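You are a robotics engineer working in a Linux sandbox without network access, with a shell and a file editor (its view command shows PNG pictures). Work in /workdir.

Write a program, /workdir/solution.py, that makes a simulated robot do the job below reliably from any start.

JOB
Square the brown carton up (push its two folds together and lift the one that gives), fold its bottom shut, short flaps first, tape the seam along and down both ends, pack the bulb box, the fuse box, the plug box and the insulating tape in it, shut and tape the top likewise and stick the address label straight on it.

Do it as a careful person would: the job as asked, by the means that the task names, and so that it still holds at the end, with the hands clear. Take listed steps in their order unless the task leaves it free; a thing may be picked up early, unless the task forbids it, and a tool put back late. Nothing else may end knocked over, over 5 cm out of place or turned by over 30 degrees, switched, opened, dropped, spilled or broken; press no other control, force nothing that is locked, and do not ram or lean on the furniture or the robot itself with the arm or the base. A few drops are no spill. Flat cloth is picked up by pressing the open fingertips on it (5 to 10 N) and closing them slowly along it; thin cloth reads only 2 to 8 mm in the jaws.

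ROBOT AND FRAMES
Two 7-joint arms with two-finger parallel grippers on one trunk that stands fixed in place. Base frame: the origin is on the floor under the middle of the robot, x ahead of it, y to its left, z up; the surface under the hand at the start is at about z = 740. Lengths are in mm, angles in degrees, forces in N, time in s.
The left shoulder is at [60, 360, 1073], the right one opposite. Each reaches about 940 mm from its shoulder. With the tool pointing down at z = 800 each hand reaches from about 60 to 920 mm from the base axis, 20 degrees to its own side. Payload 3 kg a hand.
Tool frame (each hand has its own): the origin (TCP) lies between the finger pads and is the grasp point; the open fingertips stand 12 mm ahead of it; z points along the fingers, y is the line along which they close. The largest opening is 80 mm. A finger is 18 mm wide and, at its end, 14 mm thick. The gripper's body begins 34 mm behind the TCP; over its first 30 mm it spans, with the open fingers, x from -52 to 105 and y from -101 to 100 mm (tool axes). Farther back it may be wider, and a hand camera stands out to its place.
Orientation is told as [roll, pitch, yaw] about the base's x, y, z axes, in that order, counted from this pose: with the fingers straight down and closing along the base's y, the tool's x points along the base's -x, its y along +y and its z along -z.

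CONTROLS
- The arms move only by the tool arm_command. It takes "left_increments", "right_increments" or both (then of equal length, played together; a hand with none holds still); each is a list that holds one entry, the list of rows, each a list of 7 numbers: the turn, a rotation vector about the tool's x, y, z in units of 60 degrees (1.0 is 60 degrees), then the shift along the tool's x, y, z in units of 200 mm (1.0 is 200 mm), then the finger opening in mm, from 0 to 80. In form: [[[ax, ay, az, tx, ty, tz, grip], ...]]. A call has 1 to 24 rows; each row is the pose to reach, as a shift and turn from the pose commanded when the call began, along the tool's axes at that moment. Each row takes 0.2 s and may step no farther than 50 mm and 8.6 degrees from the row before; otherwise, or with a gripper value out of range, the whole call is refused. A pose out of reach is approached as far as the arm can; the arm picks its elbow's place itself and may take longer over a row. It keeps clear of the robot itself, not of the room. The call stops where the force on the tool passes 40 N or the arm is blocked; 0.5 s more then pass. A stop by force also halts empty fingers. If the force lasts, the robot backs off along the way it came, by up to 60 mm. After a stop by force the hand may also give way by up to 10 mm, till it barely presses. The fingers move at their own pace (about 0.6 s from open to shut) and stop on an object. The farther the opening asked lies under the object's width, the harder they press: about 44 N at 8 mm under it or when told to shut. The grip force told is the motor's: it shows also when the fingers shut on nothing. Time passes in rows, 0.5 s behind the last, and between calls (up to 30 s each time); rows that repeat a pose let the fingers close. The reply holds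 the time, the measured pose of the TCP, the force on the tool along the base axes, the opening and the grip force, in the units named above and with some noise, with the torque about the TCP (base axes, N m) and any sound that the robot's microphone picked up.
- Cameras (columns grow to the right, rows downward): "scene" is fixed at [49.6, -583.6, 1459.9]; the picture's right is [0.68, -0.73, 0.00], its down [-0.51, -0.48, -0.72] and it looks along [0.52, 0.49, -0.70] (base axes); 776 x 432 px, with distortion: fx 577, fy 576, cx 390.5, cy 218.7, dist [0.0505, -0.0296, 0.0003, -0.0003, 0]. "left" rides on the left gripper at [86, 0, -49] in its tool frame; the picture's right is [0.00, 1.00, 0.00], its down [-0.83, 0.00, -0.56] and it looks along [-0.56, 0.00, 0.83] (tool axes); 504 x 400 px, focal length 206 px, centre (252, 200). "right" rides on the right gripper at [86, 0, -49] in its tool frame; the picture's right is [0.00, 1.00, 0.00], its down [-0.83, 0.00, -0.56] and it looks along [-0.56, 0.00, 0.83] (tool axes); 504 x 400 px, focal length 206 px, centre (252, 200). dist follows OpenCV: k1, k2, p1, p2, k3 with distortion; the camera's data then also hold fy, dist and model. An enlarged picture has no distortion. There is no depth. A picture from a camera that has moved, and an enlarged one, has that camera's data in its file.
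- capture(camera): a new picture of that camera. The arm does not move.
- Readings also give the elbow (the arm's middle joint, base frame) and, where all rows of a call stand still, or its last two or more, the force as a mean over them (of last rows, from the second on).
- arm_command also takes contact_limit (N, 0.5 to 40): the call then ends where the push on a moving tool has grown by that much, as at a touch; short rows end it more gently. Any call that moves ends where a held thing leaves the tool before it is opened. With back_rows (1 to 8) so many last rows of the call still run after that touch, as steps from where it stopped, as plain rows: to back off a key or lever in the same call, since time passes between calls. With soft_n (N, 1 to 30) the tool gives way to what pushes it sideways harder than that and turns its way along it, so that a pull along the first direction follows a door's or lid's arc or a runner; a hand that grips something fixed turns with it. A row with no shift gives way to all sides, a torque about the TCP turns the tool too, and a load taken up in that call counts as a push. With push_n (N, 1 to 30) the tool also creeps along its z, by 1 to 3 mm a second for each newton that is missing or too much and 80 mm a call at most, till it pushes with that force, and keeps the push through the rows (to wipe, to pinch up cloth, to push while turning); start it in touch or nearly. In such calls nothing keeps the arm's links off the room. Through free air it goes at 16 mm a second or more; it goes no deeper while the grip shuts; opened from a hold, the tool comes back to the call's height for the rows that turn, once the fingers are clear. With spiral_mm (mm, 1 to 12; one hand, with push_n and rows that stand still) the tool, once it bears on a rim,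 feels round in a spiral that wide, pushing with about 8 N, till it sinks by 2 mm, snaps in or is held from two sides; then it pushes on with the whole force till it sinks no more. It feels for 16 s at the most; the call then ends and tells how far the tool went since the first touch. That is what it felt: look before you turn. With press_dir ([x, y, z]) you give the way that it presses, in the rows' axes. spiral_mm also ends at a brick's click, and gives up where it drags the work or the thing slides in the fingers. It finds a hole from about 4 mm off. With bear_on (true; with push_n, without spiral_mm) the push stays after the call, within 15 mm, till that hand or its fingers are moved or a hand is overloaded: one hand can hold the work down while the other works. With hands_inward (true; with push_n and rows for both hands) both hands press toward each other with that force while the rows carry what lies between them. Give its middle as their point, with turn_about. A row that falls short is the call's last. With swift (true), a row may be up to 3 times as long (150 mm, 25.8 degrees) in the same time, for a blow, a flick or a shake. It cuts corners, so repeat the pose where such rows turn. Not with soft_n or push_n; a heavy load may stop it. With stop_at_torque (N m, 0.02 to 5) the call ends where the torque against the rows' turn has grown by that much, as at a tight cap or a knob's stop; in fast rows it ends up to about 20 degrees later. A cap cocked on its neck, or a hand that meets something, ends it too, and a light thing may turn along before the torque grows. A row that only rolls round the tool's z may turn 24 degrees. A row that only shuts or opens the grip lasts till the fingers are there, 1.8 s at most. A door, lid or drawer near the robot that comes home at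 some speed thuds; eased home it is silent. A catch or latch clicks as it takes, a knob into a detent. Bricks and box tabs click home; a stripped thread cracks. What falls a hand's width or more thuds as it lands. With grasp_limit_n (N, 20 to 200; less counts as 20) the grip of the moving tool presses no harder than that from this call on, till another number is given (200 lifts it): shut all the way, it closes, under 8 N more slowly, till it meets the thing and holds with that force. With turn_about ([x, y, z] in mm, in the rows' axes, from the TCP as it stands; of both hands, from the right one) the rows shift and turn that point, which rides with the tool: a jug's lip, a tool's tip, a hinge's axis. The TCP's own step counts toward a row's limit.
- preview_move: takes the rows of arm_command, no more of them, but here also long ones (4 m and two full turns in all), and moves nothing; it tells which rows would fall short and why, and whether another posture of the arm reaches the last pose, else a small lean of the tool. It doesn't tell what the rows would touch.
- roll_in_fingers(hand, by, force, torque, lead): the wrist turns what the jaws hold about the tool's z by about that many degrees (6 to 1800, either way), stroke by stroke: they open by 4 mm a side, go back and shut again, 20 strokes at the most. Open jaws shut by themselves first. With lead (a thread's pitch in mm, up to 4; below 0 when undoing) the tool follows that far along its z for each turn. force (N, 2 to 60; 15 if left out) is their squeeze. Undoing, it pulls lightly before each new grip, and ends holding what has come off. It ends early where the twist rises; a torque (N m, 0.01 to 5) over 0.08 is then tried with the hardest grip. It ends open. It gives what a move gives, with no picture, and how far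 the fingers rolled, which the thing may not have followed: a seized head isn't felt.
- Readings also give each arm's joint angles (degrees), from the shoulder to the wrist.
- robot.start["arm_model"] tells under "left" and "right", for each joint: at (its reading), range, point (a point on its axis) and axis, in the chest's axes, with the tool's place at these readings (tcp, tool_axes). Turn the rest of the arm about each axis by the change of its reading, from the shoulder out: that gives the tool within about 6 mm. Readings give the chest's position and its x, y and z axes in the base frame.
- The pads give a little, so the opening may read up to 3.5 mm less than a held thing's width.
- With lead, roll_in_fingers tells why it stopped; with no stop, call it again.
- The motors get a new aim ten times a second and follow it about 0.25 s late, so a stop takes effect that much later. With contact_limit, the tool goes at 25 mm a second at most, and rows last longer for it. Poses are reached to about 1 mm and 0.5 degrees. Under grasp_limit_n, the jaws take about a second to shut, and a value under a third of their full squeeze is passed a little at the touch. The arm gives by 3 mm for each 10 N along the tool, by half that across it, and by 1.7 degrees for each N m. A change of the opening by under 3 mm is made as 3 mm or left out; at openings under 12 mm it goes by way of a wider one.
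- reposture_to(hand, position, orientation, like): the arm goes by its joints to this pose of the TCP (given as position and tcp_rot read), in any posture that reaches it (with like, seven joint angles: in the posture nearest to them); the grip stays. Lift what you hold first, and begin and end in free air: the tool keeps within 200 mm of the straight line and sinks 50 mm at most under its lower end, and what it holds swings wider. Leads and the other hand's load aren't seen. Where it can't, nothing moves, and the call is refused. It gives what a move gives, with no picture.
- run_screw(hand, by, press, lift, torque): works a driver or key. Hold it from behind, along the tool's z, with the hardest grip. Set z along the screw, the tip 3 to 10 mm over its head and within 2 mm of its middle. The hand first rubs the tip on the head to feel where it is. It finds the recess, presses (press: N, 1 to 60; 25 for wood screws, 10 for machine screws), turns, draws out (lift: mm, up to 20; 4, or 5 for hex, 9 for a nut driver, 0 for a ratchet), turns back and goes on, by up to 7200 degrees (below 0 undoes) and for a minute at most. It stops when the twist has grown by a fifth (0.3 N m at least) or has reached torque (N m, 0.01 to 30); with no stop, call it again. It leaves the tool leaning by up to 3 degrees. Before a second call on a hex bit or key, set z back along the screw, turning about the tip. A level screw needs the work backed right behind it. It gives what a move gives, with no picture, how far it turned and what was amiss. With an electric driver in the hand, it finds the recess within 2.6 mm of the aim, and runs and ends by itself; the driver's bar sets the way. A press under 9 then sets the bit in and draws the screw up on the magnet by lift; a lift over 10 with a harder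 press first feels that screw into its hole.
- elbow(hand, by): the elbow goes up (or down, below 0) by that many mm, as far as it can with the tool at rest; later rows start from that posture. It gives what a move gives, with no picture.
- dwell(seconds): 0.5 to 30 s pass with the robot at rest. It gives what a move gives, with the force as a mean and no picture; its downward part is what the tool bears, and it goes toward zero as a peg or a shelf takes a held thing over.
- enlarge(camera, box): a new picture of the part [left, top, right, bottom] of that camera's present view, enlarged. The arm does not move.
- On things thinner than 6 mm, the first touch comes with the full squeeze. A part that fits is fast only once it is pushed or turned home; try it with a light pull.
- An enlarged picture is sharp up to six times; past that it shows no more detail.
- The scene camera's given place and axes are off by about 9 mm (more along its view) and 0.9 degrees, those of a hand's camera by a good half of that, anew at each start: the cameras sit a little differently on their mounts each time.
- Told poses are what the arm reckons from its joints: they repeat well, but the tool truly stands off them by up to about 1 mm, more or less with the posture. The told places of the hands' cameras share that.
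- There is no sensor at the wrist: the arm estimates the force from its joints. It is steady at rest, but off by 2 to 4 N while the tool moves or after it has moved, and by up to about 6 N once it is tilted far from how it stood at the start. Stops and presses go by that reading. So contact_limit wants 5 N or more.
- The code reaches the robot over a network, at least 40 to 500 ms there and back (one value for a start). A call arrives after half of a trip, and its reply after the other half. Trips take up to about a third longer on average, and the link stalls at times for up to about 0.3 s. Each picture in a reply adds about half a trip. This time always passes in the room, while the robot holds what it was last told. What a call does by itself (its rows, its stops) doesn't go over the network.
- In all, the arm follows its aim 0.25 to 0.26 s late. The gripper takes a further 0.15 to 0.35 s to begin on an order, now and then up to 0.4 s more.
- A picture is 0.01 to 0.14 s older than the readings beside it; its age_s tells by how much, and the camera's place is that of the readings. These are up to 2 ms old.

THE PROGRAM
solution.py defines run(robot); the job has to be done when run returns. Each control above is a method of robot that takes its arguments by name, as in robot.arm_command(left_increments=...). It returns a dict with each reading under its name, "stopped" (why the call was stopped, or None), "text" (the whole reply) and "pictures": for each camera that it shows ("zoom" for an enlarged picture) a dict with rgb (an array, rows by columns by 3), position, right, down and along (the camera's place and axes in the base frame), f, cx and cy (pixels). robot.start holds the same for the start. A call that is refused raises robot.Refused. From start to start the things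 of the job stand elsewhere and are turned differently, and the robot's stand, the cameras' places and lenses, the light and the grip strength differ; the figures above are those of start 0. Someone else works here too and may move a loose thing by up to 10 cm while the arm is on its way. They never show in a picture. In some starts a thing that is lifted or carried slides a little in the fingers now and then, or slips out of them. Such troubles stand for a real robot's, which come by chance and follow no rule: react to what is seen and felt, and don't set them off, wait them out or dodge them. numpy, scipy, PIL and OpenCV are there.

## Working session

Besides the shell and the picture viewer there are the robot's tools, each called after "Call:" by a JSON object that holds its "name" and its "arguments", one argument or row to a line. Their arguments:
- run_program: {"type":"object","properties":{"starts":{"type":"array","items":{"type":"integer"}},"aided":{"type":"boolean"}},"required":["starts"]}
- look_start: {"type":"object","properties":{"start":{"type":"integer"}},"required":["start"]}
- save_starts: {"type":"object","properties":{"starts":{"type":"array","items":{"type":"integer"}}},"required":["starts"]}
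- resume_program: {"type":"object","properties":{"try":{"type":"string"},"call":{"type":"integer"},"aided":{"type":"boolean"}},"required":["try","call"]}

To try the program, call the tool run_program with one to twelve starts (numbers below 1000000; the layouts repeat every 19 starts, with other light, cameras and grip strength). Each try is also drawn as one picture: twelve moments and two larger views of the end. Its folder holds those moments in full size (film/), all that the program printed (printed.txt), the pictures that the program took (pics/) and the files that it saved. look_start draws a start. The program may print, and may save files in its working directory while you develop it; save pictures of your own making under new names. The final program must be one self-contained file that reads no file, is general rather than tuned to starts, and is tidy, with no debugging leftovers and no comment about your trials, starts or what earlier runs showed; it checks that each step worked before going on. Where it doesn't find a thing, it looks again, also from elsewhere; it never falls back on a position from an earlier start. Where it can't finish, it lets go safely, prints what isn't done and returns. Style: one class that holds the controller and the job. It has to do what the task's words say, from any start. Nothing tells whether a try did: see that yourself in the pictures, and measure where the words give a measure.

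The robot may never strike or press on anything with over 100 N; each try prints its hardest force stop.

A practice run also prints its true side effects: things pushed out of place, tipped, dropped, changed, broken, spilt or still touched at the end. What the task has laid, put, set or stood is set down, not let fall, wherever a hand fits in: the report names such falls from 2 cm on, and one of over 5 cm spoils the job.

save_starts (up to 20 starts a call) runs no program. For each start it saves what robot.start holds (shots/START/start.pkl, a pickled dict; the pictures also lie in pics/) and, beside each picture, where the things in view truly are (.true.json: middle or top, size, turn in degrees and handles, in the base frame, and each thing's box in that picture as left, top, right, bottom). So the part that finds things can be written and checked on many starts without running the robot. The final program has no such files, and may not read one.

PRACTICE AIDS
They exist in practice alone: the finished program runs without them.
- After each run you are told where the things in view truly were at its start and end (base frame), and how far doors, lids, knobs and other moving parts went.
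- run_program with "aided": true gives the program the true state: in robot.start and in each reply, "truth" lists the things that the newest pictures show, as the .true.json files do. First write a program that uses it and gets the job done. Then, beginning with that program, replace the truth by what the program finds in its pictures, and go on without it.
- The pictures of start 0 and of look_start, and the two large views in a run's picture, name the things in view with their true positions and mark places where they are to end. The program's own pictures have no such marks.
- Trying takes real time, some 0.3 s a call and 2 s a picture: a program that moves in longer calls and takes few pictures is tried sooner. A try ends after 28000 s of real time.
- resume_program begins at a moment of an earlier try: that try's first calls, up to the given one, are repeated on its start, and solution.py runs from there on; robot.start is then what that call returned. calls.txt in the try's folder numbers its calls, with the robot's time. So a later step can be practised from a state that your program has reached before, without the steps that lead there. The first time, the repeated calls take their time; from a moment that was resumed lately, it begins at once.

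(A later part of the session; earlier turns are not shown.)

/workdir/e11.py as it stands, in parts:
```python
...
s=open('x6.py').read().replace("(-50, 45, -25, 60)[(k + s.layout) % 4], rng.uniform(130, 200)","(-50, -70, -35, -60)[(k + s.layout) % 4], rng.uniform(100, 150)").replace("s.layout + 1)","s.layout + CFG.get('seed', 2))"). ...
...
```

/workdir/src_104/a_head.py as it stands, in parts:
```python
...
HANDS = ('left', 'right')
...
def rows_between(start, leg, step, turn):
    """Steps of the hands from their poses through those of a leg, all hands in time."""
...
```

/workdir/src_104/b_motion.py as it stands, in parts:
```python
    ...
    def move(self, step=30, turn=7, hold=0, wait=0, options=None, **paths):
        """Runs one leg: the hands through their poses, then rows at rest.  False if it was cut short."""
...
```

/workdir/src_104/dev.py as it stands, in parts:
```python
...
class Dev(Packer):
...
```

```bash
cd /workdir && python3 - <<'E'
import re
L=open('runs/105_start123/log.txt').read().split('\n')
for l in L:
    m=re.match(r'(\d+) ',l)
    if m and (58<=int(m[1])<=66 or 100<=int(m[1])<=120): print(re.sub(r' q\[[^]]*\]','',l)[:330].replace('(the readings are from after the stop); the commanded pose is now the measured one',''))
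E
grep -n "def work" -A12 src/d_job.py; grep -n "    def play" -A42 src/b_motion.py
```

```text
58 repostu t86   |l [466 -52 891] [-4 9 -45] F[0 0 1] T[0.05 0.0 0.05] w80.0 g0
59 repostu t87   |l [471 -65 892] [0 4 -90] F[0 2 3] T[-0.02 0.03 0.14] w80.0 g0
60 repostu t89   |r [441 -448 1022] [-3 5 44] F[-1 -1 2] T[0.02 -0.35 0.05] w80.0 g0
61 repostu t90   |r [452 -292 895] [0 4 90] F[-2 -2 2] T[0.15 -0.43 -0.21] w80.0 g0
62 arm_com t92   |l [471 -66 777] [0 4 -90] F[0 1 1] T[0.0 0.01 0.03] w12.0 g0 |r [451 -293 780] [0 4 90] F[-2 -1 1] T[0.07 -0.46 -0.04] w12.0 g0
63 arm_com t94   |l [471 -65 763] [0 4 -90] F[-4 5 13] T[-0.06 -0.15 0.01] w12.0 g0 |r [451 -293 765] [0 4 90] F[-4 -2 11] T[-0.06 -0.15 0.0] w12.0 g0
64 arm_com t95  STOP stopped in row 4 (right hand): the force on the tool passed its limit at 40 N  |l [473 -66 763] [0 4 -90] F[0 1 3] T[-0.12 0.03 0.0] w12.0 g0 |r [458 -292 765] [0 4 90] F[-2 0 4] T[0.22 -0.28 -0.06] w12.0 g0 >>stopped in row 4 
65 arm_com t97   |l [473 -66 763] [0 4 -90] F[0 0 2] T[-0.09 0.01 0.01] w12.0 g0 |r [458 -292 765] [0 4 90] F[-1 -1 3] T[0.12 -0.27 -0.08] w12.0 g0
66 arm_com t100   |l [471 -64 891] [0 4 -90] F[0 1 0] T[0.01 -0.07 0.14] w12.0 g0 |r [450 -293 895] [0 4 90] F[-1 1 -1] T[-0.06 -0.29 -0.06] w12.0 g0
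100 enlarge t0 {'camera': 'left'} 
101 enlarge t0 {'camera': 'right'} 
102 repostu t172   |l [472 -66 892] [0 4 -90] F[0 1 1] T[-0.06 -0.14 0.13] w80.0 g0
103 repostu t174   |r [449 -293 894] [0 4 90] F[-2 -1 0] T[0.2 -0.51 0.04] w79.8 g0
104 arm_com t176   |l [472 -65 776] [0 4 -90] F[0 1 2] T[-0.05 0.04 0.22] w11.8 g0 |r [450 -292 780] [0 4 90] F[-2 0 2] T[0.01 -0.38 -0.04] w11.8 g0
105 arm_com t178   |l [472 -66 763] [0 4 -90] F[-4 5 12] T[-0.04 -0.15 0.22] w11.8 g0 |r [450 -293 765] [0 4 90] F[-4 -3 13] T[0.15 -0.2 0.02] w11.8 g0
106 arm_com t180   |l [481 -65 763] [0 4 -90] F[-4 2 11] T[0.06 -0.17 0.07] w11.8 g0 |r [503 -290 765] [0 4 90] F[-7 -3 11] T[0.09 -0.2 0.09] w11.6 g0
107 arm_com t181   |l [481 -63 777] [0 4 -90] F[-2 0 1] T[0.2 -0.27 0.01] w11.8 g0 |r [504 -291 780] [0 4 90] F[-3 0 -1] T[0.01 -0.5 -0.05] w11.8 g0
108 arm_com t183   |l [481 -63 891] [0 4 -90] F[1 1 0] T[-0.04 0.08 0.08] w11.8 g0 |r [503 -290 894] [0 4 90] F[-2 -2 -3] T[0.16 -0.2 -0.01] w11.8 g0
109 repostu t185   |l [496 105 1026] [1 24 -63] F[-1 0 0] T[0.11 -0.05 0.09] w11.8 g0
110 repostu t186   |l [432 -66 1087] [0 6 -62] F[-1 1 1] T[-0.11 0.03 0.12] w11.8 g0
111 repostu t188   |r [490 -409 978] [3 5 71] F[0 0 2] T[-0.08 -0.05 -0.12] w11.8 g0
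112 repostu t190   |r [426 -284 1086] [0 6 58] F[-1 -2 1] T[0.24 -0.36 -0.12] w11.8 g0
113 arm_com t192   |l [433 -66 1086] [0 6 -62] F[-1 0 1] T[0.04 -0.03 0.17] w79.9 g0 |r [425 -284 1086] [0 6 58] F[-1 -1 0] T[0.06 -0.3 0.02] w79.9 g0
114 enlarge t0 {'camera': 'left'} 
115 enlarge t0 {'camera': 'right'} 
116 repostu t200   |l [456 18 893] [0 0 -80] F[-1 -1 2] T[0.35 -0.1 0.2] w79.9 g0
117 repostu t202   |r [492 -323 995] [1 4 80] F[-2 0 0] T[0.12 -0.31 -0.05] w79.9 g0
118 repostu t203   |r [527 -374 894] [0 0 100] F[-1 -1 2] T[0.12 -0.26 -0.04] w79.9 g0
119 arm_com t206   |l [456 18 769] [0 0 -80] F[-1 0 0] T[0.29 -0.16 0.14] w39.8 g0 |r [527 -374 770] [0 0 100] F[-1 -2 1] T[0.27 -0.25 0.0] w39.8 g0
120 arm_com t207   |l [456 18 753] [0 0 -80] F[0 -2 3] T[0.27 -0.1 0.12] w39.8 g0 |r [527 -373 753] [0 0 100] F[-1 -1 0] T[0.04 -0.31 -0.13] w39.8 g0
50:    def work(self, legs, **outcome):
51-        """Runs legs on the carton and measures what came of it.  If they are cut short, the hands go back."""
52-        self.stage(legs)
53-        try:
54-            self.play(legs)
55-        except RuntimeError as trouble:
56-            print(f'Backing off: {trouble}')
57-            self.retrace()
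58-            self.see_carton({}, outcome)
59-        else:
60-            self.see_carton(outcome, {})
61-
62-    def cost_of(self, legs, but=('carton',)):
57:    def play(self, legs):
58-        """Runs the legs.  If the last of several is out of reach, each hand goes as far as it can."""
59-        for leg in legs:
60-            if self.move(**leg):
61-                continue
62-            if self.now['stopped'] or leg is legs[0] or leg is not legs[-1]:
63-                raise RuntimeError(self.now['stopped'] or 'a pose is out of reach')
64-            for hand in leg.keys() & HANDS:
65-                if not self.move(**{hand: leg[hand]}):
66-                    self.move(**{hand: [shifted(self.aim[hand], 80 * UP)]})
67-
68-    def grip(self, hand, opening, **options):
69-        self.play([{hand: [shifted(self.aim[hand], 0, opening)], 'hold': 4, 'options': options}])
70-
71-    def lower(self, hand, pose, limit, step=8):
72-        """Moves to a pose unless something is in the way.  The joints' friction can feign a touch, so one counts
73-        only if it is felt again at the same spot."""
74-        for again in range(5):
75-            before = self.aim[hand][0]
76-            if self.move(step=step, hold=2, options={'contact_limit': limit + 3 * bool(again)}, **{hand: [pose]}):
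77-                return True
78-            if again and np.linalg.norm(self.aim[hand][0] - before) < 4:
79-                break
80-            step = 3
81-        return False
82-
83-    def feel(self, hand, poses, felt):
84-        """Steps through the poses till felt(change of the force, change of the opening).  Gives that pose's number."""
85-        force, opening = vec(*self.now[hand + '_force']), self.opening(hand)
86-        for number, pose in enumerate(poses):
87-            self.play([{hand: [pose], 'step': 3, 'hold': 2}])
88-            if felt(self.now[hand + '_force'] - force, self.opening(hand) - opening):
89-                return number
90-        raise RuntimeError('the hand feels nothing where it should')
91-
92-    def retrace(self):
93-        """Takes the hands back along the way they came since they were staged."""
94-        for _, rows in itertools.groupby(self.trail[::-1], lambda row: [row[hand][2] for hand in HANDS]):
95-            rows = list(rows)
96-            self.move(hold=3, **{hand: [shifted(self.aim[hand], 0, rows[0][hand][2])] for hand in HANDS})
97-            if not self.move(**{hand: [row[hand] for row in rows] for hand in HANDS}):
98-                self.rise()
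99-                break
```

```bash
cd /workdir && cat > t39.py <<'E'
import re,sys
run,a,b=sys.argv[1],int(sys.argv[2]),int(sys.argv[3]); w=int(sys.argv[4]) if len(sys.argv)>4 else 260
on=False
for l in open(f'runs/{run}/log.txt').read().split('\n'):
    m=re.match(r'(\d+) ',l)
    if m: on=a<=int(m[1])<=b
    if on and 'enlarge' not in l:
        l=re.sub(r' q\[[^]]*\]','',l); l=re.sub(r'\(the readings.*?measured one','',l); l=re.sub(r'>>stopped.*','',l).replace('the force on the tool passed its limit','F')
        print(l[:w])
E
grep -n "STOP" runs/105_start127/log.txt runs/105_start128/log.txt | cut -c1-80; python3 t39.py 105_start127 268 283; sed -n 173,249p src/d_job.py
```

```text
runs/105_start127/log.txt:311:279 arm_com t598  STOP stopped in row 4 (right han
runs/105_start127/log.txt:464:411 arm_com t883 {'contact_limit': 14} STOP stoppe
runs/105_start128/log.txt:439:391 arm_com t866 {'contact_limit': 14} STOP stoppe
runs/105_start128/log.txt:440:392 arm_com t868 {'contact_limit': 17} STOP stoppe
runs/105_start128/log.txt:572:507 arm_com t1153  STOP stopped in row 10 (right h
runs/105_start128/log.txt:683:602 arm_com t1336  STOP stopped in row 10 (right h
runs/105_start128/log.txt:699:616 arm_com t1365 {'contact_limit': 12} STOP stopp
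268 arm_com t565   |r [476 -359 1023] [40 27 -8] F[4 2 0] T[-0.3 0.33 0.08] w80.0 g0
# tape -1 True 3
# PHASE 6 putting the tape gun back
# PHASE 7 tipping it on end
# station [570 -156.5 0 ]
270 repostu t577   |l [495 379 1108] [-33 9 10] F[-1 2 -1] T[-0.32 -0.12 -0.01] w79.8 g0
271 repostu t580   |l [598 143 1071] [-49 33 18] F[0 2 0] T[-0.32 0.13 0.06] w79.8 g0
272 repostu t582   |l [583 -130 1012] [-55 55 21] F[0 3 0] T[-0.22 0.05 0.15] w79.8 g0
273 repostu t584   |r [590 -320 1031] [42 43 2] F[3 3 1] T[-0.39 0.34 0.25] w80.0 g0
274 repostu t586   |r [648 -303 1012] [55 55 20] F[1 4 1] T[-0.41 0.18 0.21] w80.0 g0
275 arm_com t588   |l [586 -138 923] [-55 55 21] F[0 2 0] T[-0.37 0.05 -0.15] w79.8 g0 |r [645 -295 922] [55 55 20] F[4 3 1] T[-0.37 0.18 0.32] w80.0 g0
276 arm_com t590   |l [594 -156 922] [-54 55 21] F[-4 12 0] T[-0.28 0.26 -0.33] w80.0 g1 |r [638 -278 922] [54 55 20] F[7 -7 1] T[-0.66 0.19 0.76] w80.0 g0
277 arm_com t596   |l [516 -95 907] [-54 -31 1] F[0 10 2] T[0.23 0.2 -0.07] w80.0 g0 |r [518 -225 907] [54 -31 1] F[4 -7 2] T[-0.6 0.26 -0.18] w80.0 g0
278 arm_com t597   |l [513 -92 901] [-55 -35 0] F[-3 11 12] T[-0.17 0.26 0.01] w80.0 g0 |r [514 -222 902] [55 -35 0] F[-1 -9 23] T[-0.29 0.28 0.01] w80.0 g0
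279 arm_com t598  STOP stopped in row 4 (right hand): F at 49 N  |l [515 -92 899] [-55 -36 1] F[-1 5 -1] T[-0.24 0.03 -0.09] w80.0 g0 |r [514 -223 900] [55 -35 -1] F[4 -1 0] T[-0.2 0.15 -0.05] w80.0 g0 
# RETRACE
280 arm_com t600   |l [514 -92 900] [-55 -35 1] F[-1 4 0] T[-0.28 0.06 -0.07] w80.0 g0 |r [514 -223 901] [55 -36 0] F[4 0 0] T[-0.27 0.24 0.0] w80.0 g0
281 arm_com t605   |l [590 -154 941] [-54 51 20] F[-4 14 0] T[-0.24 0.12 -0.13] w80.0 g1 |r [632 -277 942] [54 51 19] F[7 -8 0] T[-0.47 0.26 0.58] w80.0 g0
282 arm_com t609   |l [582 -131 1013] [-55 55 20] F[1 3 0] T[-0.34 0.14 0.0] w79.8 g0 |r [647 -302 1013] [55 55 21] F[4 3 -1] T[-0.17 0.33 0.48] w80.0 g0
283 repostu t611   |l [512 -140 1014] [-44 32 -5] F[1 3 -1] T[-0.51 0.08 0.01] w79.8 g0
    @staticmethod
    def pad_pose(hand, place, level, half, lean, tilt, offset):
        """The edge of the outer finger's pad on a side wall; the offset from the middle tilts with the hand."""
        turn = yawed(place[2]) @ about(LEFT, tilt)
        point = vec(place[0], place[1], level) + turn @ (offset + SIDE[hand] * half * LEFT)
        return touching(point, turn @ leaning(hand, lean), vec(0, SIDE[hand] * 40, 12), 80)

    def standing_up(self, start, end):
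        """Take the lying carton by its end walls and stand it on its far flaps."""
        low, high = MIDDLE_LEVEL['lying'], MIDDLE_LEVEL['inverted']
        grip = HALF_LENGTH - 0.5

        def pads(hand, place, level, half, tilt):
            return self.pad_pose(hand, place, level, half, 40, tilt, about(LEFT, 15) @ UP * 47)

        swing = [(start + share * (end - start), TABLE + (low - TABLE) * cos(90 * share)
                  + (high - TABLE) * sin(90 * share) + (22 if share < 1 else 10), grip, 90 * share - 15)
                 for share in np.linspace(0, 1, 10)]
        return [both(pads, [(start, low + 100, 130, -15), (start, low, 130, -15)]),
                both(pads, [(start, low, grip, -15)], step=4, hold=2), both(pads, swing, step=20, turn=5),
                both(pads, [(end, high, grip, 75)], step=4, hold=1), both(pads, [(end, high, 126, 75)], step=5),
                both(pads, [(end, high + 150, 135, 75), (end, high + 170, 145, 55)])]

    def stand_up(self):
        start = self.frame_of(True)
        end = self.station(self.circle(140), 85, [self.short_folding('inverted'), self.standing_up(ORIGIN, ORIGIN)[3:]],
                           lambda place: self.cost_of(self.standing_up(start, place))
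                           + self.way_cost(self.rectangle(120, 114), start, place))
        self.work(self.standing_up(start, end), stance='inverted', place=end - (0, 0, 90), skew=0, flaps=OPEN)
        return self.stance == 'inverted'

    def tipping(self, start, end, second):
        """Take the carton by its long walls and tip it a quarter turn toward the robot.  The second time it hangs
        from the pads and lands on an edge, which would jam on the desk unless they come down on an arc round it."""
        before, after = (MIDDLE_LEVEL[stance] for stance in (('inverted', 'on end'), ('on end', 'upright'))[second])
        contact, grip = (((0, 0, 34), 73.5), ((25, 0, 95.5), 70))[second]
        ahead = heading(end[2])

        def pads(hand, place, level, half, tilt, offset=contact):
            return self.pad_pose(hand, place, level, half, 55, tilt, about(LEFT, -55) @ offset)

        if second:
            swing = [(start, before + 15, grip, 55), ((start + end) / 2 + 40 * ahead, before + 28, grip, 30),
                     (end + 25 * ahead, TABLE + 232, grip, 5, ORIGIN),
                     *((end + (28 - 225 * sin(angle)) * ahead, TABLE + 225 * cos(angle), grip, 5 - angle / 2, ORIGIN)
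                       for angle in range(5, 46, 5)), (end + 5 * ahead, after + 28, grip, -35)]
        else:
            swing = [(start + share * (end - start),
                      TABLE + (before - TABLE) * cos(90 * share) + (after - TABLE) * sin(90 * share) + 10,
                      grip, 55 - 90 * share) for share in np.linspace(0, 1, 13)]
        return [both(pads, [(start, before + 90, 105, 55), (start, before, 97, 55)]),
                both(pads, [(start, before, grip, 55)], step=4, hold=2), both(pads, swing, step=20, turn=5),
                both(pads, [swing[-1], (end, after + 3.5 * second, grip, -35)], step=5, hold=1),
                both(pads, [(end, after + 3.5 * second, 94, -35)], step=5),
                both(pads, [(end - 25 * ahead, after + 35, 115, -35),
                            (end + 20 * ahead, after + 130 + 60 * second, 145, -5)])]

    def tip_on_end(self):
        self.doable(self.tipping(ORIGIN, ORIGIN, 0)[:2], False)
        start = self.frame_of(False)
        end = self.station(self.rectangle(150, 85), 70,
                           [self.tipping(ORIGIN, ORIGIN, 0)[3:], self.tipping(ORIGIN, 25 * AHEAD, 1)[:3]],
                           lambda place: self.cost_of(self.tipping(start, place, 0))
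                           + self.way_cost(self.rectangle(125, 80), start, place))
        self.work(self.tipping(start, end, 0), stance='on end', place=end + (0, 0, 180), skew=0, flaps=OPEN)
        return self.stance == 'on end'

    def tip_upright(self):
        start = self.frame_of(False)
        swinging_flap = [(ahead, aside, height) for ahead, height in ((190, 45), (245, 150)) for aside in (-75, 0, 75)]
        end = self.station(np.vstack([self.circle(140), swinging_flap]), 110,
                           [self.tipping(ORIGIN, ORIGIN, 1)[3:], self.spreading(), self.raising(), self.packing_costs],
                           lambda place: self.cost_of(self.tipping(start, place, 1)) + self.crowding(place)
                           + self.way_cost(self.rectangle(115, 80), start, place))
        self.work(self.tipping(start, end, 1), stance='upright', place=end, skew=0, flaps=OPEN)
        return self.stance == 'upright'
```

```bash
cd /workdir && sed -n 62,66p runs/105_start123/calls.txt | cut -c1-600; ls runs/105_start123; python3 t39.py 105_start128 590 620 230; cat x11.py | head -30
```

```text
62 92.3 s arm_command
63 94.1 s arm_command
64 95.3 s arm_command
65 96.7 s arm_command
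66 99.7 s arm_command
calls.txt
film
film.png
log.txt
pics
printed.txt
solution.py
state0.pkl
state1.pkl
state10.pkl
state11.pkl
state12.pkl
state13.pkl
state14.pkl
state15.pkl
state16.pkl
state17.pkl
state18.pkl
state19.pkl
state2.pkl
state20.pkl
state3.pkl
state4.pkl
state5.pkl
state6.pkl
state7.pkl
state8.pkl
state9.pkl
v073_carton.pkl
v087_carton.pkl
v101_carton.pkl
v115_carton.pkl
v136_carton.pkl
v154_carton.pkl
v170_carton.pkl
v183_carton.pkl
v199_carton.pkl
v204_near.pkl
v229_gun.pkl
v290_near.pkl
v296_carton.pkl
v300_tape.pkl
v305_tape.pkl
v324_carton.pkl
v343_carton.pkl
v354_carton.pkl
v360_near.pkl
v371_inside.pkl
v376_near.pkl
v391_again.pkl
v391_inside.pkl
v397_carton.pkl
v401_near.pkl
v415_near.pkl
v426_inside.pkl
v431_near.pkl
v447_near.pkl
v459_inside.pkl
v467_near.pkl
v489_inside.pkl
v498_carton.pkl
v510_carton.pkl
v525_carton.pkl
v538_carton.pkl
v550_carton.pkl
v568_carton.pkl
v574_near.pkl
v600_gun.pkl
v657_near.pkl
v664_carton.pkl
v668_tape.pkl
v674_tape.pkl
v679_near.pkl
v719_carton.pkl
v724_label.pkl
590 repostu t1317   |l [455 -211 959] [0 -28 -15] F[1 0 -2] T[0.11 0.07 -0.09] w79.9 g0
591 repostu t1319   |r [615 -78 1128] [20 72 -32] F[2 0 -7] T[0.48 0.06 -0.37] w22.1 g29
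592 repostu t1321   |l [436 -90 1000] [4 -26 2] F[2 -1 -1] T[-0.01 0.06 -0.09] w79.9 g0
593 repostu t1323   |l [347 -121 1131] [0 -56 9] F[1 0 1] T[0.13 0.05 -0.18] w79.9 g0
594 arm_com t1324   |l [347 -121 1131] [0 -56 9] F[1 0 0] T[0.09 0.11 -0.18] w79.9 g0 |r [615 -79 1128] [20 72 -32] F[2 2 -8] T[0.52 0.25 -0.17] w22.1 g30
# gun True [20.5 -8.2 17 ] true [24.5 -7.3 17.3] g30
596 repostu t1326   |l [384 -140 1052] [2 -37 -17] F[0 1 -1] T[-0.07 -0.11 -0.22] w79.9 g0
597 repostu t1328   |l [455 -211 960] [0 -28 -15] F[0 0 -2] T[0.05 0.03 -0.01] w79.9 g0
598 repostu t1329   |r [614 -77 1129] [19 72 -32] F[2 1 -6] T[0.53 0.21 -0.28] w22.1 g29
599 arm_com t1330   |l [455 -210 959] [0 -28 -15] F[2 0 -1] T[0.01 0.22 -0.19] w79.9 g0 |r [613 -78 1130] [19 72 -32] F[2 1 -7] T[0.51 0.19 -0.38] w22.1 g29
600 arm_com t1331   |l [456 -210 900] [0 -28 -15] F[1 0 1] T[0.14 -0.02 -0.02] w79.9 g0
601 arm_com t1333   |l [455 -211 859] [0 -28 -15] F[1 -2 8] T[0.41 -0.17 -0.06] w79.9 g0
602 arm_com t1336  STOP stopped in row 10 (right hand): F at 51 N  |r [613 -74 1027] [19 72 -33] F[2 2 -4] T[0.69 0.29 -0.17] w26.2 g29 
# FAIL RuntimeError('stopped in row 10 (right hand): F at 51 N (the readings are from after the stop); the commanded pos tape:1885/stroke:1828/go:1823/play:402
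# LETGO ('right', 'tape gun')
603 dwell t1338 {'seconds': 1}  |l [456 -212 860] [1 -28 -16] F[2 0 3] T[0.18 0.14 -0.1] w79.9 g0 |r [614 -76 1027] [19 72 -32] F[2 1 -4] T[0.5 0.25 -0.22] w26.2 g30
604 arm_com t1342   |r [624 -67 1177] [20 72 -32] F[2 1 -6] T[0.51 -0.02 -0.21] w25.8 g29
605 arm_com t1346   |l [444 -222 1009] [0 -28 -15] F[-1 0 -2] T[0.04 -0.01 -0.2] w79.9 g0
606 repostu t1348   |l [514 122 1056] [31 -8 -27] F[1 1 -2] T[0.04 -0.11 -0.09] w79.9 g0
607 repostu t1350   |l [482 408 1110] [20 2 -8] F[0 1 -1] T[-0.03 0.02 0.04] w79.9 g0
608 repostu t1351   |l [330 561 1130] [0 0 0] F[1 0 -1] T[0.1 0.12 -0.17] w79.9 g0
609 repostu t1353   |r [596 -99 1239] [54 52 -3] F[1 0 -5] T[0.39 0.1 -0.3] w25.8 g29
610 repostu t1354   |r [564 -119 1251] [57 30 -1] F[2 0 -4] T[0.32 0.22 -0.06] w25.8 g29
611 repostu t1356   |r [541 -146 1213] [52 9 -2] F[1 0 -5] T[0.29 0.44 -0.16] w25.8 g29
612 repostu t1357   |r [527 -204 1138] [40 -7 -2] F[0 0 -5] T[0.25 0.22 -0.2] w25.8 g29
613 repostu t1358   |r [501 -307 1053] [22 -17 2] F[2 0 -6] T[0.08 0.5 0.0] w25.5 g29
614 repostu t1360   |r [429 -447 987] [0 -17 9] F[-1 0 -7] T[0.0 0.12 -0.08] w25.5 g29
615 arm_com t1362   |r [429 -447 812] [0 -17 9] F[0 0 -5] T[-0.05 0.01 -0.05] w25.5 g28
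616 arm_com t1365 {'contact_limit': 12} STOP stopped in row 14 (right hand): the force on the tool changed by as much as was asked; the commanded pose now lies on the row's line, as far along as the tool got |r [429 -447 769] [0 -
617 arm_com t1367 {'contact_limit': 15}  |r [429 -447 769] [0 -17 9] F[-1 0 1] T[0.01 -0.11 -0.09] w25.5 g29
618 arm_com t1370   |r [429 -447 769] [0 -17 9] F[-1 1 0] T[-0.07 -0.16 0.04] w34.3 g0
619 arm_com t1371   |r [422 -448 767] [0 -17 9] F[-1 1 -1] T[-0.07 -0.18 -0.1] w44.5 g0
620 arm_com t1373   |r [416 -448 917] [0 -17 9] F[-1 -1 -2] T[0.05 -0.19 -0.24] w44.5 g0
class Exp(Dev):
    def play(s, legs):
        for leg in legs:
            if len(leg.get('left', [])) == 13:
                rows = rows_between(s.aim, {h: leg[h] for h in HANDS}, leg['step'], leg['turn'])
                n = len(rows['left']); s.log('rows', n)
                for a, b in [(0, 8), (8, 12)] + [(i, min(i + 2, n)) for i in range(12, n, 2)]:
                    ok = s.move(step=25, turn=6, **{h: rows[h][a:b] for h in HANDS})
                    s.L.capture(camera='scene'); T = s.L.truth
                    p, ax = s.pose('right'); pad = p + ax @ vec(0, -40, 12)
                    g = lambda k: vec(*T[k]['centre']) - pad if T.get(k, {}).get('n') == s.L.n else None
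                    s.log(a, b, ok, 'pad', pad, *[f'{k} {g(k)}' for k in ('back wall', 'left wall', 'right wall', 'brown carton')])
                    if not ok: raise SystemExit
            else: Dev.play(s, [leg])
```

```bash
cd /workdir && awk '/# PHASE 16/{p=1} /# PHASE 18/{p=0} p' runs/105_start128/log.txt | grep -n "^#" | cut -c1-200; python3 t39.py 105_start128 500 510 230;  python3 t39.py 105_start128 655 700 150 | head -50
```

```text
1:# PHASE 16 folding the long top flaps
2:# station [489 -177.2 40 ]
15:# carton upright [491.4 -179.4 40.1] moved [2.4 -2.2 0.1] err [-0.6 -0.4 0.1] skew -2.5 [-5 86 -7 92] up0.82 W88/92/88 F-8/88/-5/90 z792.0 tilt90
34:# carton upright [491.7 -181 39.9] moved [0.4 -1.6 -0.2] err [-0.3 -1 -0.1] skew -2.1 [53 87 49 91] up0.84 up0.47 W87/93/87 F50/89/52/90 z792.0 tilt90
35:# PHASE 17 taping the top
41:# near tape gun True [0.1 0.4 0 ] [408.8 -453.4 9.5] err [0.8 2.8 -0.5] q0.34
49:# FAIL RuntimeError('stopped in row 10 (right hand): the held thing left the tool; the commanded pose is now the measured one') tape:1884/take_gun:1659/play:402
50:# LETGO ('right', 'tape gun')
54:# again tape gun
64:# again tape gun [376.9 -500.9 55.7] 180 tilt 174 q0.58 err [3.9 -1.5 -1.3] 
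71:# carton upright [491.5 -178.8 39.1] moved [-0.3 2.2 -0.7] err [-0.5 -1.3 0.1] skew -2.2 [53 87 49 92] up0.78 W87/93/87 F50/89/52/90 z792.0 tilt90
72:# PHASE 17 taping the top
73:# RIGHT 180
79:# near tape gun False [-11 6.4 1.2] [365.9 -494.5 56.9] err [1.5 3 0.9] q0.25
80:# RIGHT 180
83:# near tape gun True [0.5 -0.3 -0.8] [366.3 -494.9 56.1] err [2 2.7 0.1] q0.31
100:# again tape gun
106:# again tape gun [468.1 -472.2 40.3] 0 tilt 0 q0.38 err [0.6 2.9 0.3] 
110:# near tape gun True [1.3 -1.4 0.9] [469.4 -473.6 41.1] err [2 1.6 1.1] q0.31
127:# near tape gun True [-0.5 3.1 -0.5] [408.3 -450.3 8.9] err [1.8 2 -0.1] q0.33
130:# near tape gun True [-0.2 0.1 -0.1] [408 -450.2 8.9] err [1.5 2.2 -0.1] q0.36
152:# gun True [20.5 -8.2 17 ] true [24.5 -7.3 17.3] g30
160:# FAIL RuntimeError('stopped in row 10 (right hand): the force on the tool passed its limit at 51 N (the readings are from after the stop); the commanded pos tape:1885/stroke:1828/go:1823/play:402
161:# LETGO ('right', 'tape gun')
181:# near tape gun False [-9 8.9 -19.7] [399 -441.3 -10.8] err [2.5 1.9 0.2] q0.37
188:# carton upright [505.8 -157 51 ] moved [14.3 21.7 11.9] err [-0.2 -0.5 -0 ] skew -2.7 [53 87 51 93] up0.81 W87/93/87 F52/89/52/90 z792.0 tilt90
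189:# PHASE 17 taping the top
194:# near tape gun True [0 0.6 -0.9] [399.1 -440.7 -11.7] err [2.5 2.5 -0.7] q0.39
210:# near tape gun True [0.4 1.7 -0.1] [408.4 -448.6 8.8] err [1 2.8 -0.2] q0.39
213:# near tape gun True [0.1 -0.1 -0.1] [408.5 -448.7 8.7] err [1 2.7 -0.3] q0.38
240:# gun True [24 -8 16.9] true [23.6 -7.1 17.2] g29
256:# tail pry 3.0 rips 3 w 22.1
267:# felt 7 w 22.1
282:# felt 5 w 22.1
285:# tail pry 0.0 rips 2 w 22.1
301:# near tape gun True [1.1 2.7 -0.5] [409.6 -446 8.2] err [1.6 2.4 0.2] q0.38
308:# carton upright [505.7 -157.3 51.1] moved [-0.2 -0.3 0.1] err [0.2 -0.8 0.1] skew -2.8 [90 90 90 90] up0.77 W87/93/87 F90/90/90/90 z792.0 tilt90
313:# tape 1 True 3
320:# tape -1 True 3
# near tape gun True [0.1 0.4 0 ] [408.8 -453.4 9.5] err [0.8 2.8 -0.5] q0.34
501 arm_com t1140   |r [419 -452 808] [0 -17 9] F[-2 0 -2] T[0.06 -0.23 -0.02] w43.9 g0
502 arm_com t1142 {'contact_limit': 12}  |r [419 -452 769] [0 -17 9] F[1 1 0] T[-0.12 0.11 0.09] w43.9 g0
503 arm_com t1144   |r [419 -452 769] [0 -17 9] F[1 1 1] T[-0.16 0.11 0.08] w29.9 g0
504 arm_com t1146   |r [432 -449 769] [0 -17 9] F[0 -1 -1] T[-0.17 0.1 0.03] w29.9 g0
505 arm_com t1148 {'grasp_limit_n': 200}  |r [432 -449 769] [0 -17 10] F[-2 0 0] T[-0.04 -0.45 0.14] w22.1 g29
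506 arm_com t1150   |r [432 -450 789] [0 -18 9] F[0 1 -6] T[-0.26 0.11 -0.11] w22.1 g29
507 arm_com t1153  STOP stopped in row 10 (right hand): the held thing left the tool; the commanded pose is now the measured one |r [431 -449 988] [0 -17 9] F[1 1 -1] T[-0.24 0.06 -0.28] w0.0 g22 >>heard: thud / stopped in row 10 
# FAIL RuntimeError('stopped in row 10 (right hand): the held thing left the tool; the commanded pose is now the measured one') tape:1884/take_gun:1659/play:402
# LETGO ('right', 'tape gun')
508 dwell t1154 {'seconds': 1}  |l [331 560 1130] [0 0 0] F[0 0 -2] T[-0.02 0.07 -0.02] w79.9 g0 |r [432 -450 989] [0 -17 9] F[1 1 -1] T[-0.25 0.12 -0.28] w0.0 g23
509 arm_com t1158   |r [428 -464 1139] [0 -17 9] F[-1 0 -2] T[-0.04 0.01 -0.32] w0.0 g22
510 arm_com t1161 {'grasp_limit_n': 200}  |r [428 -464 1138] [0 -17 9] F[-1 0 -2] T[0.0 -0.01 -0.3] w79.9 g0
# again tape gun
655 arm_com t1436   |r [432 -445 989] [0 -17 9] F[-2 -2 -6] T[-0.01 -0.07 0.0] w22.1 g29
656 repostu t1437   |r [502 -308 1033] [22 -14 4] F[-1 0 -5] T[0.13 0.07 -0.35] w22.1 g29
657 repostu t1439   |r [532 -195 1098] [38 -2 2] F[0 0 -5] T[0.03 0.05 -0.38] w22.1 g29
658 repostu t1440   |r [547 -124 1157] [48 14 4] F[2 0 -6] T[0.23 0.12 -0.3] w22.1 g29
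659 repostu t1441   |r [563 -84 1190] [52 33 6] F[1 -1 -5] T[0.27 0.01 -0.43] w22.1 g30
660 repostu t1443   |r [587 -59 1181] [48 53 4] F[1 -1 -5] T[0.37 0.06 -0.33] w22.1 g29
661 repostu t1444   |r [606 -34 1127] [20 72 -20] F[0 2 -4] T[0.33 -0.15 -0.21] w22.1 g29
662 repostu t1447   |l [464 377 1184] [25 -6 -9] F[1 1 -1] T[-0.12 0.27 -0.17] w79.9 g0
663 repostu t1449   |l [440 70 1231] [37 -30 -29] F[2 2 -1] T[-0.09 0.16 -0.21] w79.9 g0
664 repostu t1451   |l [483 -76 1117] [20 -34 -20] F[1 0 -1] T[0.05 0.12 -0.15] w79.9 g0
665 repostu t1453   |l [476 -197 960] [0 -28 -3] F[1 1 -2] T[-0.14 0.12 -0.07] w79.9 g0
666 repostu t1455   |l [443 -173 966] [30 -16 -56] F[0 0 -1] T[0.16 0.02 -0.11] w79.9 g0
667 repostu t1457   |l [416 -146 977] [39 15 -93] F[0 0 0] T[-0.02 -0.17 -0.08] w79.9 g0
668 repostu t1459   |l [395 -120 995] [20 47 -137] F[1 0 -1] T[0.02 -0.02 -0.12] w79.9 g0
669 repostu t1460   |l [407 -120 1044] [-22 56 165] F[1 0 0] T[0.02 0.05 -0.11] w79.9 g0
670 repostu t1462   |l [414 -120 1093] [-61 39 114] F[1 0 -1] T[-0.1 -0.24 -0.11] w79.9 g0
671 repostu t1464   |l [415 -119 1143] [-78 8 93] F[1 0 -1] T[-0.19 -0.17 -0.29] w79.9 g0
672 repostu t1465   |r [606 -34 1127] [20 72 -20] F[1 1 -7] T[0.49 0.15 -0.18] w22.1 g29
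673 arm_com t1466   |l [415 -119 1142] [-77 8 93] F[1 0 -1] T[-0.13 0.05 -0.23] w79.9 g0 |r [605 -34 1127] [20 72 -20] F[1 0 -7] T[0.54 0.16 -0.3] w22
# gun True [24 -8 16.9] true [23.6 -7.1 17.2] g29
675 repostu t1468   |l [429 -130 1099] [-49 50 127] F[1 0 -1] T[-0.03 0.14 0.03] w79.9 g0
676 repostu t1470   |l [439 -145 1057] [23 51 -147] F[1 0 0] T[-0.03 0.08 -0.03] w79.9 g0
677 repostu t1472   |l [449 -161 1021] [42 14 -101] F[0 0 -2] T[0.05 -0.04 -0.03] w79.9 g0
678 repostu t1474   |l [461 -179 988] [30 -18 -60] F[0 0 0] T[0.07 -0.01 -0.04] w79.9 g0
679 repostu t1476   |l [476 -196 959] [0 -28 -3] F[1 1 -1] T[0.07 0.13 -0.07] w79.9 g0
680 repostu t1477   |r [606 -34 1126] [19 72 -20] F[1 0 -4] T[0.32 -0.03 -0.39] w22.1 g29
681 arm_com t1478   |l [476 -196 959] [0 -28 -3] F[1 1 -1] T[0.08 0.1 -0.08] w79.9 g0 |r [606 -34 1126] [19 72 -20] F[1 0 -4] T[0.32 -0.04 -0.38] w22.
682 arm_com t1479   |l [476 -196 900] [0 -28 -3] F[2 2 0] T[-0.12 0.07 0.01] w79.9 g0
683 arm_com t1481   |l [476 -197 860] [0 -28 -3] F[0 1 7] T[0.1 -0.11 -0.2] w79.6 g0
684 arm_com t1484   |r [602 -36 972] [19 72 -20] F[3 1 -5] T[0.47 0.12 -0.11] w22.1 g29
685 arm_com t1486   |r [596 -44 972] [19 72 -20] F[4 0 -6] T[0.53 0.24 -0.07] w22.1 g29
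686 arm_com t1487   |r [596 -44 972] [17 72 -23] F[2 3 -5] T[0.55 -0.07 -0.12] w22.1 g29
687 arm_com t1488   |r [597 -44 972] [16 73 -24] F[3 5 -5] T[0.94 -0.37 -0.2] w22.1 g28 >>heard: rip
688 arm_com t1490   |r [597 -44 990] [15 73 -26] F[5 3 -5] T[0.94 -0.25 -0.35] w22.1 g28 >>heard: rip
689 arm_com t1492   |r [596 -43 1008] [15 73 -26] F[4 3 -4] T[0.87 -0.5 -0.3] w22.1 g29 >>heard: rip
# tail pry 3.0 rips 3 w 22.1
690 arm_com t1494   |r [599 -41 1008] [20 72 -20] F[2 2 -7] T[0.48 0.05 -0.28] w22.1 g29
691 arm_com t1497   |r [567 -79 1043] [33 70 -8] F[3 2 -5] T[0.39 0.12 0.01] w22.1 g29
692 arm_com t1498   |r [568 -79 1038] [34 70 -7] F[2 0 -6] T[0.51 0.22 -0.2] w22.1 g29
693 arm_com t1499   |r [568 -79 1037] [34 70 -7] F[2 1 -5] T[0.41 0.11 -0.15] w22.1 g29
694 arm_com t1501   |r [568 -79 1035] [34 70 -7] F[2 1 -5] T[0.44 0.17 -0.23] w22.1 g29
695 arm_com t1502   |r [568 -79 1034] [34 70 -7] F[2 0 -5] T[0.47 0.11 -0.07] w22.1 g30
696 arm_com t1503   |r [568 -79 1033] [34 70 -7] F[2 0 -5] T[0.39 0.09 -0.09] w22.1 g30
697 arm_com t1504   |r [567 -79 1032] [34 70 -7] F[1 0 -1] T[0.31 -0.03 -0.19] w22.1 g29
698 arm_com t1506   |r [568 -80 1032] [34 70 -7] F[0 1 3] T[0.25 0.09 -0.1] w22.1 g29 >>heard: rip
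699 arm_com t1507   |r [568 -79 1031] [34 70 -7] F[1 1 8] T[0.18 0.11 -0.07] w22.1 g29
# felt 7 w 22.1
700 arm_com t1510   |r [540 -114 1031] [35 69 -6] F[1 2 6] T[0.64 -0.13 -0.3] w22.1 g29 >>heard: rip
```

```bash
cd /workdir && sed -n 1,56p src/b_motion.py; cat mk.py | head -50
```

```text
    def __init__(self, robot):
        self.robot = robot
        self.now = robot.start
        self.rng = np.random.default_rng(1)
        self.chains = {hand: self.chain_of(robot.start, hand) for hand in HANDS}
        self.aim = {hand: (*self.pose(hand), min(self.opening(hand), 80)) for hand in HANDS}
        self.trail = []
        self.loads = {hand: NO_LOAD for hand in HANDS}
        self.held = None
        self.mounts = {hand: np.zeros(6) for hand in HANDS}
        self.lens = {hand: {key: robot.start['pictures'][hand][key] for key in ('f', 'cx', 'cy')} for hand in HANDS}
        self.things = {}
        self.places = {}
        self.lies = {name: ways_to_lie(name)[0] for name in (*GOODS, 'tape gun')}
        self.desk = None
        self.stance, self.skew, self.flaps = 'lying', 88.0, np.zeros(4)
        self.seat, self.gun_home = GUN_SEAT, None
        self.strokes = self.strokes_seen = self.rips = 0
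        self.packed, self.jumbled, self.packing_side = set(), False, 1
        self.missed, self.label_taken = [], False

    # ------------------------------------------------------------------ moving

    def pose(self, hand):
        turn = Rotation.from_euler('xyz', self.now[hand + '_tcp_rot'], degrees=True)
        return vec(*self.now[hand + '_position']), turn.as_matrix() @ FINGERS_DOWN

    def angles(self, hand):
        return vec(*self.now[hand + '_joint angles'])

    def opening(self, hand):
        return self.now[hand + '_gripper_width']

    def move(self, step=30, turn=7, hold=0, wait=0, options=None, **paths):
        """Runs one leg: the hands through their poses, then rows at rest.  False if it was cut short."""
        paths = rows_between(self.aim, paths, step, turn)
        rows = [dict(self.aim, **dict(zip(paths, poses))) for poses in zip(*paths.values())]
        rows += rows[-1:] * hold
        for first in range(0, len(rows), 24):
            batch = rows[first:first + 24]
            increments = {hand + '_increments': [[increment(self.aim[hand], row[hand]) for row in batch]]
                          for hand in paths}
            self.now = self.robot.arm_command(**increments, **(options or {}))
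            self.rips += len(re.findall(r'\brip\b', self.now['text']))
            if self.now['stopped'] or 'out of reach' in self.now['text']:
                last = np.argmin([sum(np.linalg.norm(row[hand][0] - self.pose(hand)[0]) for hand in paths)
                                  for row in batch])
                self.trail += [self.aim] + batch[:last]
                self.aim = dict(self.aim, **{hand: (*self.pose(hand), batch[last][hand][2]) for hand in paths})
                return False
            self.trail += [self.aim] + batch[:-1]
            self.aim = batch[-1]
        if wait:
            self.now = self.robot.dwell(seconds=wait)
        return True

"""mk.py [final] [last=N] [n=PHASES] [from=RUNDIR:PHASE,...] [exp=file]"""
import sys,json,pickle,base64,glob
A=dict(a.split('=') if '=' in a else (a,1) for a in sys.argv[1:])
src=''.join(open('src/'+f+'.py').read() for f in('a_head','b_motion','c_vision','c2_find','d_job'))
if 'final' not in A:
    C={}
    if 'last' in A: C['last']=int(A['last'])
    if 'from' in A:
        C['many']=[]
        for x in A['from'].split(','):
            r,p=x.split(':'); d=sorted(glob.glob(f'runs/{r}*'),key=len)[0]; n,st=pickle.load(open(f'{d}/state{p}.pkl','rb'))
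            p=int(p)+(int(p)>5 and r<'078'); st['lies']['tape gun']={1:0,-1:180}.get(st['lies']['tape gun'],st['lies']['tape gun'])
            c=dict(first=int(p),call=n,state=base64.b64encode(pickle.dumps(st)).decode(),key=[float(v) for h in('left','right') for v in st['aim'][h][0]])
            if 'n' in A: c['last']=int(p)+int(A['n'])-1
            C['many'].append(c); print(d.split('/')[1],'call',n)
    X=json.load(open('truth19.json'))
    src+=f"\nCFG={C!r}\nGUNS={ {int(k):v['red tape gun']['centre'][:2] for k,v in X.items()}!r}\n"+open('src/dev.py').read()
    if 'exp' in A: src+=open(A['exp']).read()
compile(src,'solution.py','exec'); open('solution.py','w').write(src)
```

View /workdir/runs/105_start123/film.png

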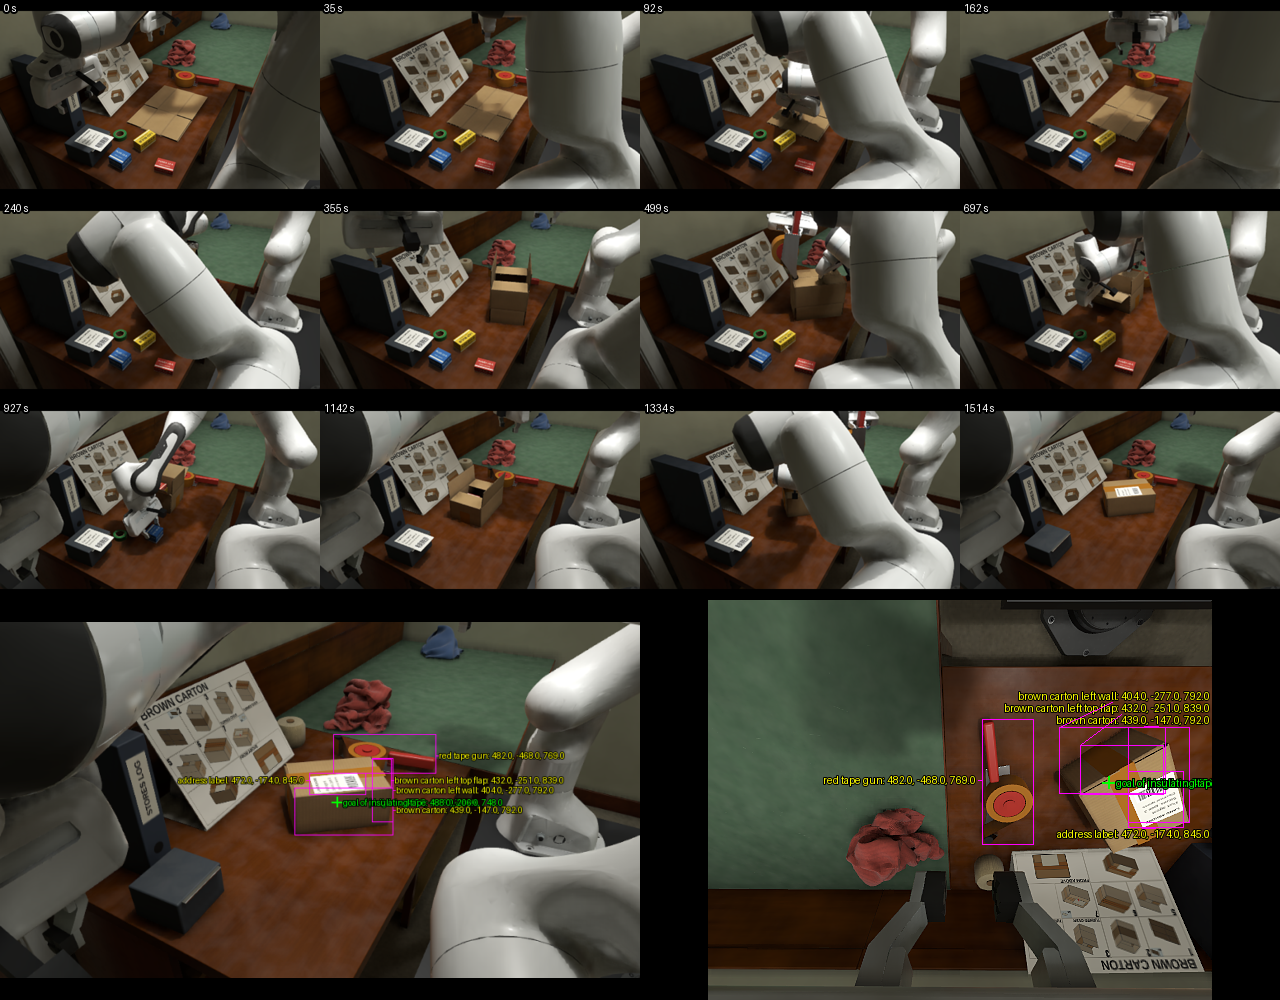

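```bash
cd /workdir && cat > x12.py <<'E'
class Exp(Dev):
    count = 0
    def play(s, legs):
        for leg in legs:
            if len(leg.get('left', [])) == 7 and leg.get('step') == 12:
                rows = rows_between(s.aim, {h: leg[h] for h in HANDS}, 4, 4)
                n = len(rows['left']); s.log('rows', n)
                for a in range(n):
                    ok = s.move(step=25, turn=6, **{h: rows[h][a:a + 1] for h in HANDS})
                    if not ok: raise SystemExit
                s.count += 1
                raise SystemExit
            else: Dev.play(s, [leg])
E
python3 mk.py from=105_start123:1 n=1 exp=x12.py; tail -22 src/dev.py
```

```text
105_start123 call 57
        try: Packer.let_go(s)
        except Exception as e: s.log('FAIL', repr(e)[:150], '/'.join(f'{f.name}:{f.lineno}' for f in traceback.extract_tb(e.__traceback__)[1:])); raise
    def steps(s):
        def wrapped(i, name, step):
            def go():
                if not os.path.exists(f'state{i}.pkl'):
                    pickle.dump((s.L.n, {k: v for k, v in s.__dict__.items() if k not in ('robot', 'L', 'log', 'now', 'saved', 'chain_of', 'last_views', 'trail') and not callable(v)}), open(f'state{i}.pkl', 'wb'))
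                s.log('PHASE', i, name)
                try: r = step()
                except Exception as e:
                    s.log('FAIL', repr(e)[:150], '/'.join(f'{f.name}:{f.lineno}' for f in traceback.extract_tb(e.__traceback__)[1:])); raise
                if not r: s.log('NOT OK')
                return r
            return name, go
        a, b = CFG.get('first', 0), CFG.get('last', 99)
        return [wrapped(i, *x) if i <= b else wrapped(i, x[0], lambda: True) for i, x in enumerate(Packer.steps(s)) if a <= i <= b + 1]
def run(robot):
    if 'many' in CFG:
        r = CFG['start'] = dict(robot.start, **robot.dwell(seconds=0.5))
        CFG.update(min(CFG['many'], key=lambda c: np.abs(np.r_[r['left_position'], r['right_position']] - c['key']).sum())); CFG['call'] += 1
    try: globals().get('Exp', Dev)(robot).run()
    except Exception as e: print('CRASH', repr(e)[:200], '/'.join(f'{f.name}:{f.lineno}' for f in traceback.extract_tb(e.__traceback__)[-3:]))
```

Call:
{"name": "resume_program", "arguments": {
  "try": "105_start123",
  "call": 57,
  "aided": true
}}

```text
start 123: the program ran to its end; ended at 109 s after 26 calls; force stops 0; side effects: parcel back is still touched; parcel left is still touched; picture: runs/106_start123/film.png
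truly, at the start (base frame, mm): brown carton middle [461.0, -103.0, 742.0], turned -90.0 degrees; bulb box middle [444.0, 76.0, 760.0], turned 78.0 degrees; brown carton inside top [416.0, -104.0, 818.0], turned -90.0 degrees; fuse box middle [318.0, 143.0, 752.0], turned -169.0 degrees; plug box middle [469.0, 197.0, 760.0], turned 178.0 degrees; insulating tape middle [554.0, 91.0, 749.0], turned -35.0 degrees; address label middle [571.0, 205.0, 815.0], turned -86.0 degrees; label feeder middle [597.0, 207.0, 777.0], turned -86.0 degrees; box file middle [813.0, 165.0, 890.0], turned -88.0 degrees; brown carton back top flap middle [551.0, -253.0, 751.0], turned to 0.0 degrees (shut 90.0, open 0.0); brown carton back wall middle [462.0, -253.0, 751.0], turned to 178.0 degrees (shut 90.0, open 0.0); carton leaflet middle [793.0, -189.0, 873.0], turned -83.0 degrees; brown carton front top flap middle [550.0, -103.0, 742.0], turned to 0.0 degrees (shut 90.0, open 0.0); brown carton left top flap middle [546.0, -68.0, 748.0], turned to 0.0 degrees (shut 90.0, open 0.0); brown carton left wall middle [461.0, -68.0, 748.0], turned to 2.0 degrees (shut 90.0, open 0.0); brown carton back bottom flap middle [373.0, -254.0, 751.0], turned to 0.0 degrees (shut 90.0, open 0.0)
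truly, at the end (base frame, mm): brown carton middle [478.0, -103.0, 742.0], turned -80.0 degrees; bulb box middle [444.0, 76.0, 760.0], turned 78.0 degrees; brown carton inside top [434.0, -111.0, 818.0], turned -80.0 degrees; fuse box middle [318.0, 143.0, 752.0], turned -169.0 degrees; plug box middle [469.0, 197.0, 760.0], turned 178.0 degrees; insulating tape middle [554.0, 91.0, 749.0], turned -35.0 degrees; address label middle [571.0, 205.0, 815.0], turned -86.0 degrees; brown carton left wall middle [472.0, -69.0, 748.0], turned to 2.0 degrees (shut 90.0, open 0.0); brown carton right wall middle [510.0, -286.0, 744.0], turned to 2.0 degrees (shut 90.0, open 0.0); brown carton back wall middle [504.0, -251.0, 751.0], turned to 178.0 degrees (shut 90.0, open 0.0); brown carton left top flap middle [555.0, -54.0, 748.0], turned to 0.0 degrees (shut 90.0, open 0.0); brown carton right bottom flap middle [426.0, -300.0, 744.0], turned to -0.0 degrees (shut 90.0, open 0.0); brown carton front top flap middle [565.0, -88.0, 742.0], turned to 0.0 degrees (shut 90.0, open 0.0); brown carton back bottom flap middle [416.0, -266.0, 751.0], turned to 0.0 degrees (shut 90.0, open 0.0); brown carton left bottom flap middle [388.0, -84.0, 748.0], turned to 0.0 degrees (shut 90.0, open 0.0); brown carton right top flap middle [593.0, -271.0, 744.0], turned to -0.0 degrees (shut 90.0, open 0.0)
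truly, parts that move: brown carton back top flap turns from 90 (shut) to 0 (open) degrees: 0 at the start, 0 to 0 on the way, 0 at the end; brown carton back wall turns from 90 (shut) to 0 (open) degrees: 178 at the start, 178 to 178 on the way, 178 at the end; brown carton front top flap turns from 90 (shut) to 0 (open) degrees: 0 at the start, 0 to 0 on the way, 0 at the end; brown carton left top flap turns from 90 (shut) to 0 (open) degrees: 0 at the start, 0 to 0 on the way, 0 at the end; brown carton left wall turns from 90 (shut) to 0 (open) degrees: 2 at the start, 2 to 2 on the way, 2 at the end; brown carton back bottom flap turns from 90 (shut) to 0 (open) degrees: 0 at the start, 0 to 0 on the way, 0 at the end; brown carton front bottom flap turns from 90 (shut) to 0 (open) degrees: 0 at the start, 0 to 0 on the way, 0 at the end; brown carton left bottom flap turns from 90 (shut) to 0 (open) degrees: 0 at the start, 0 to 0 on the way, 0 at the end
```

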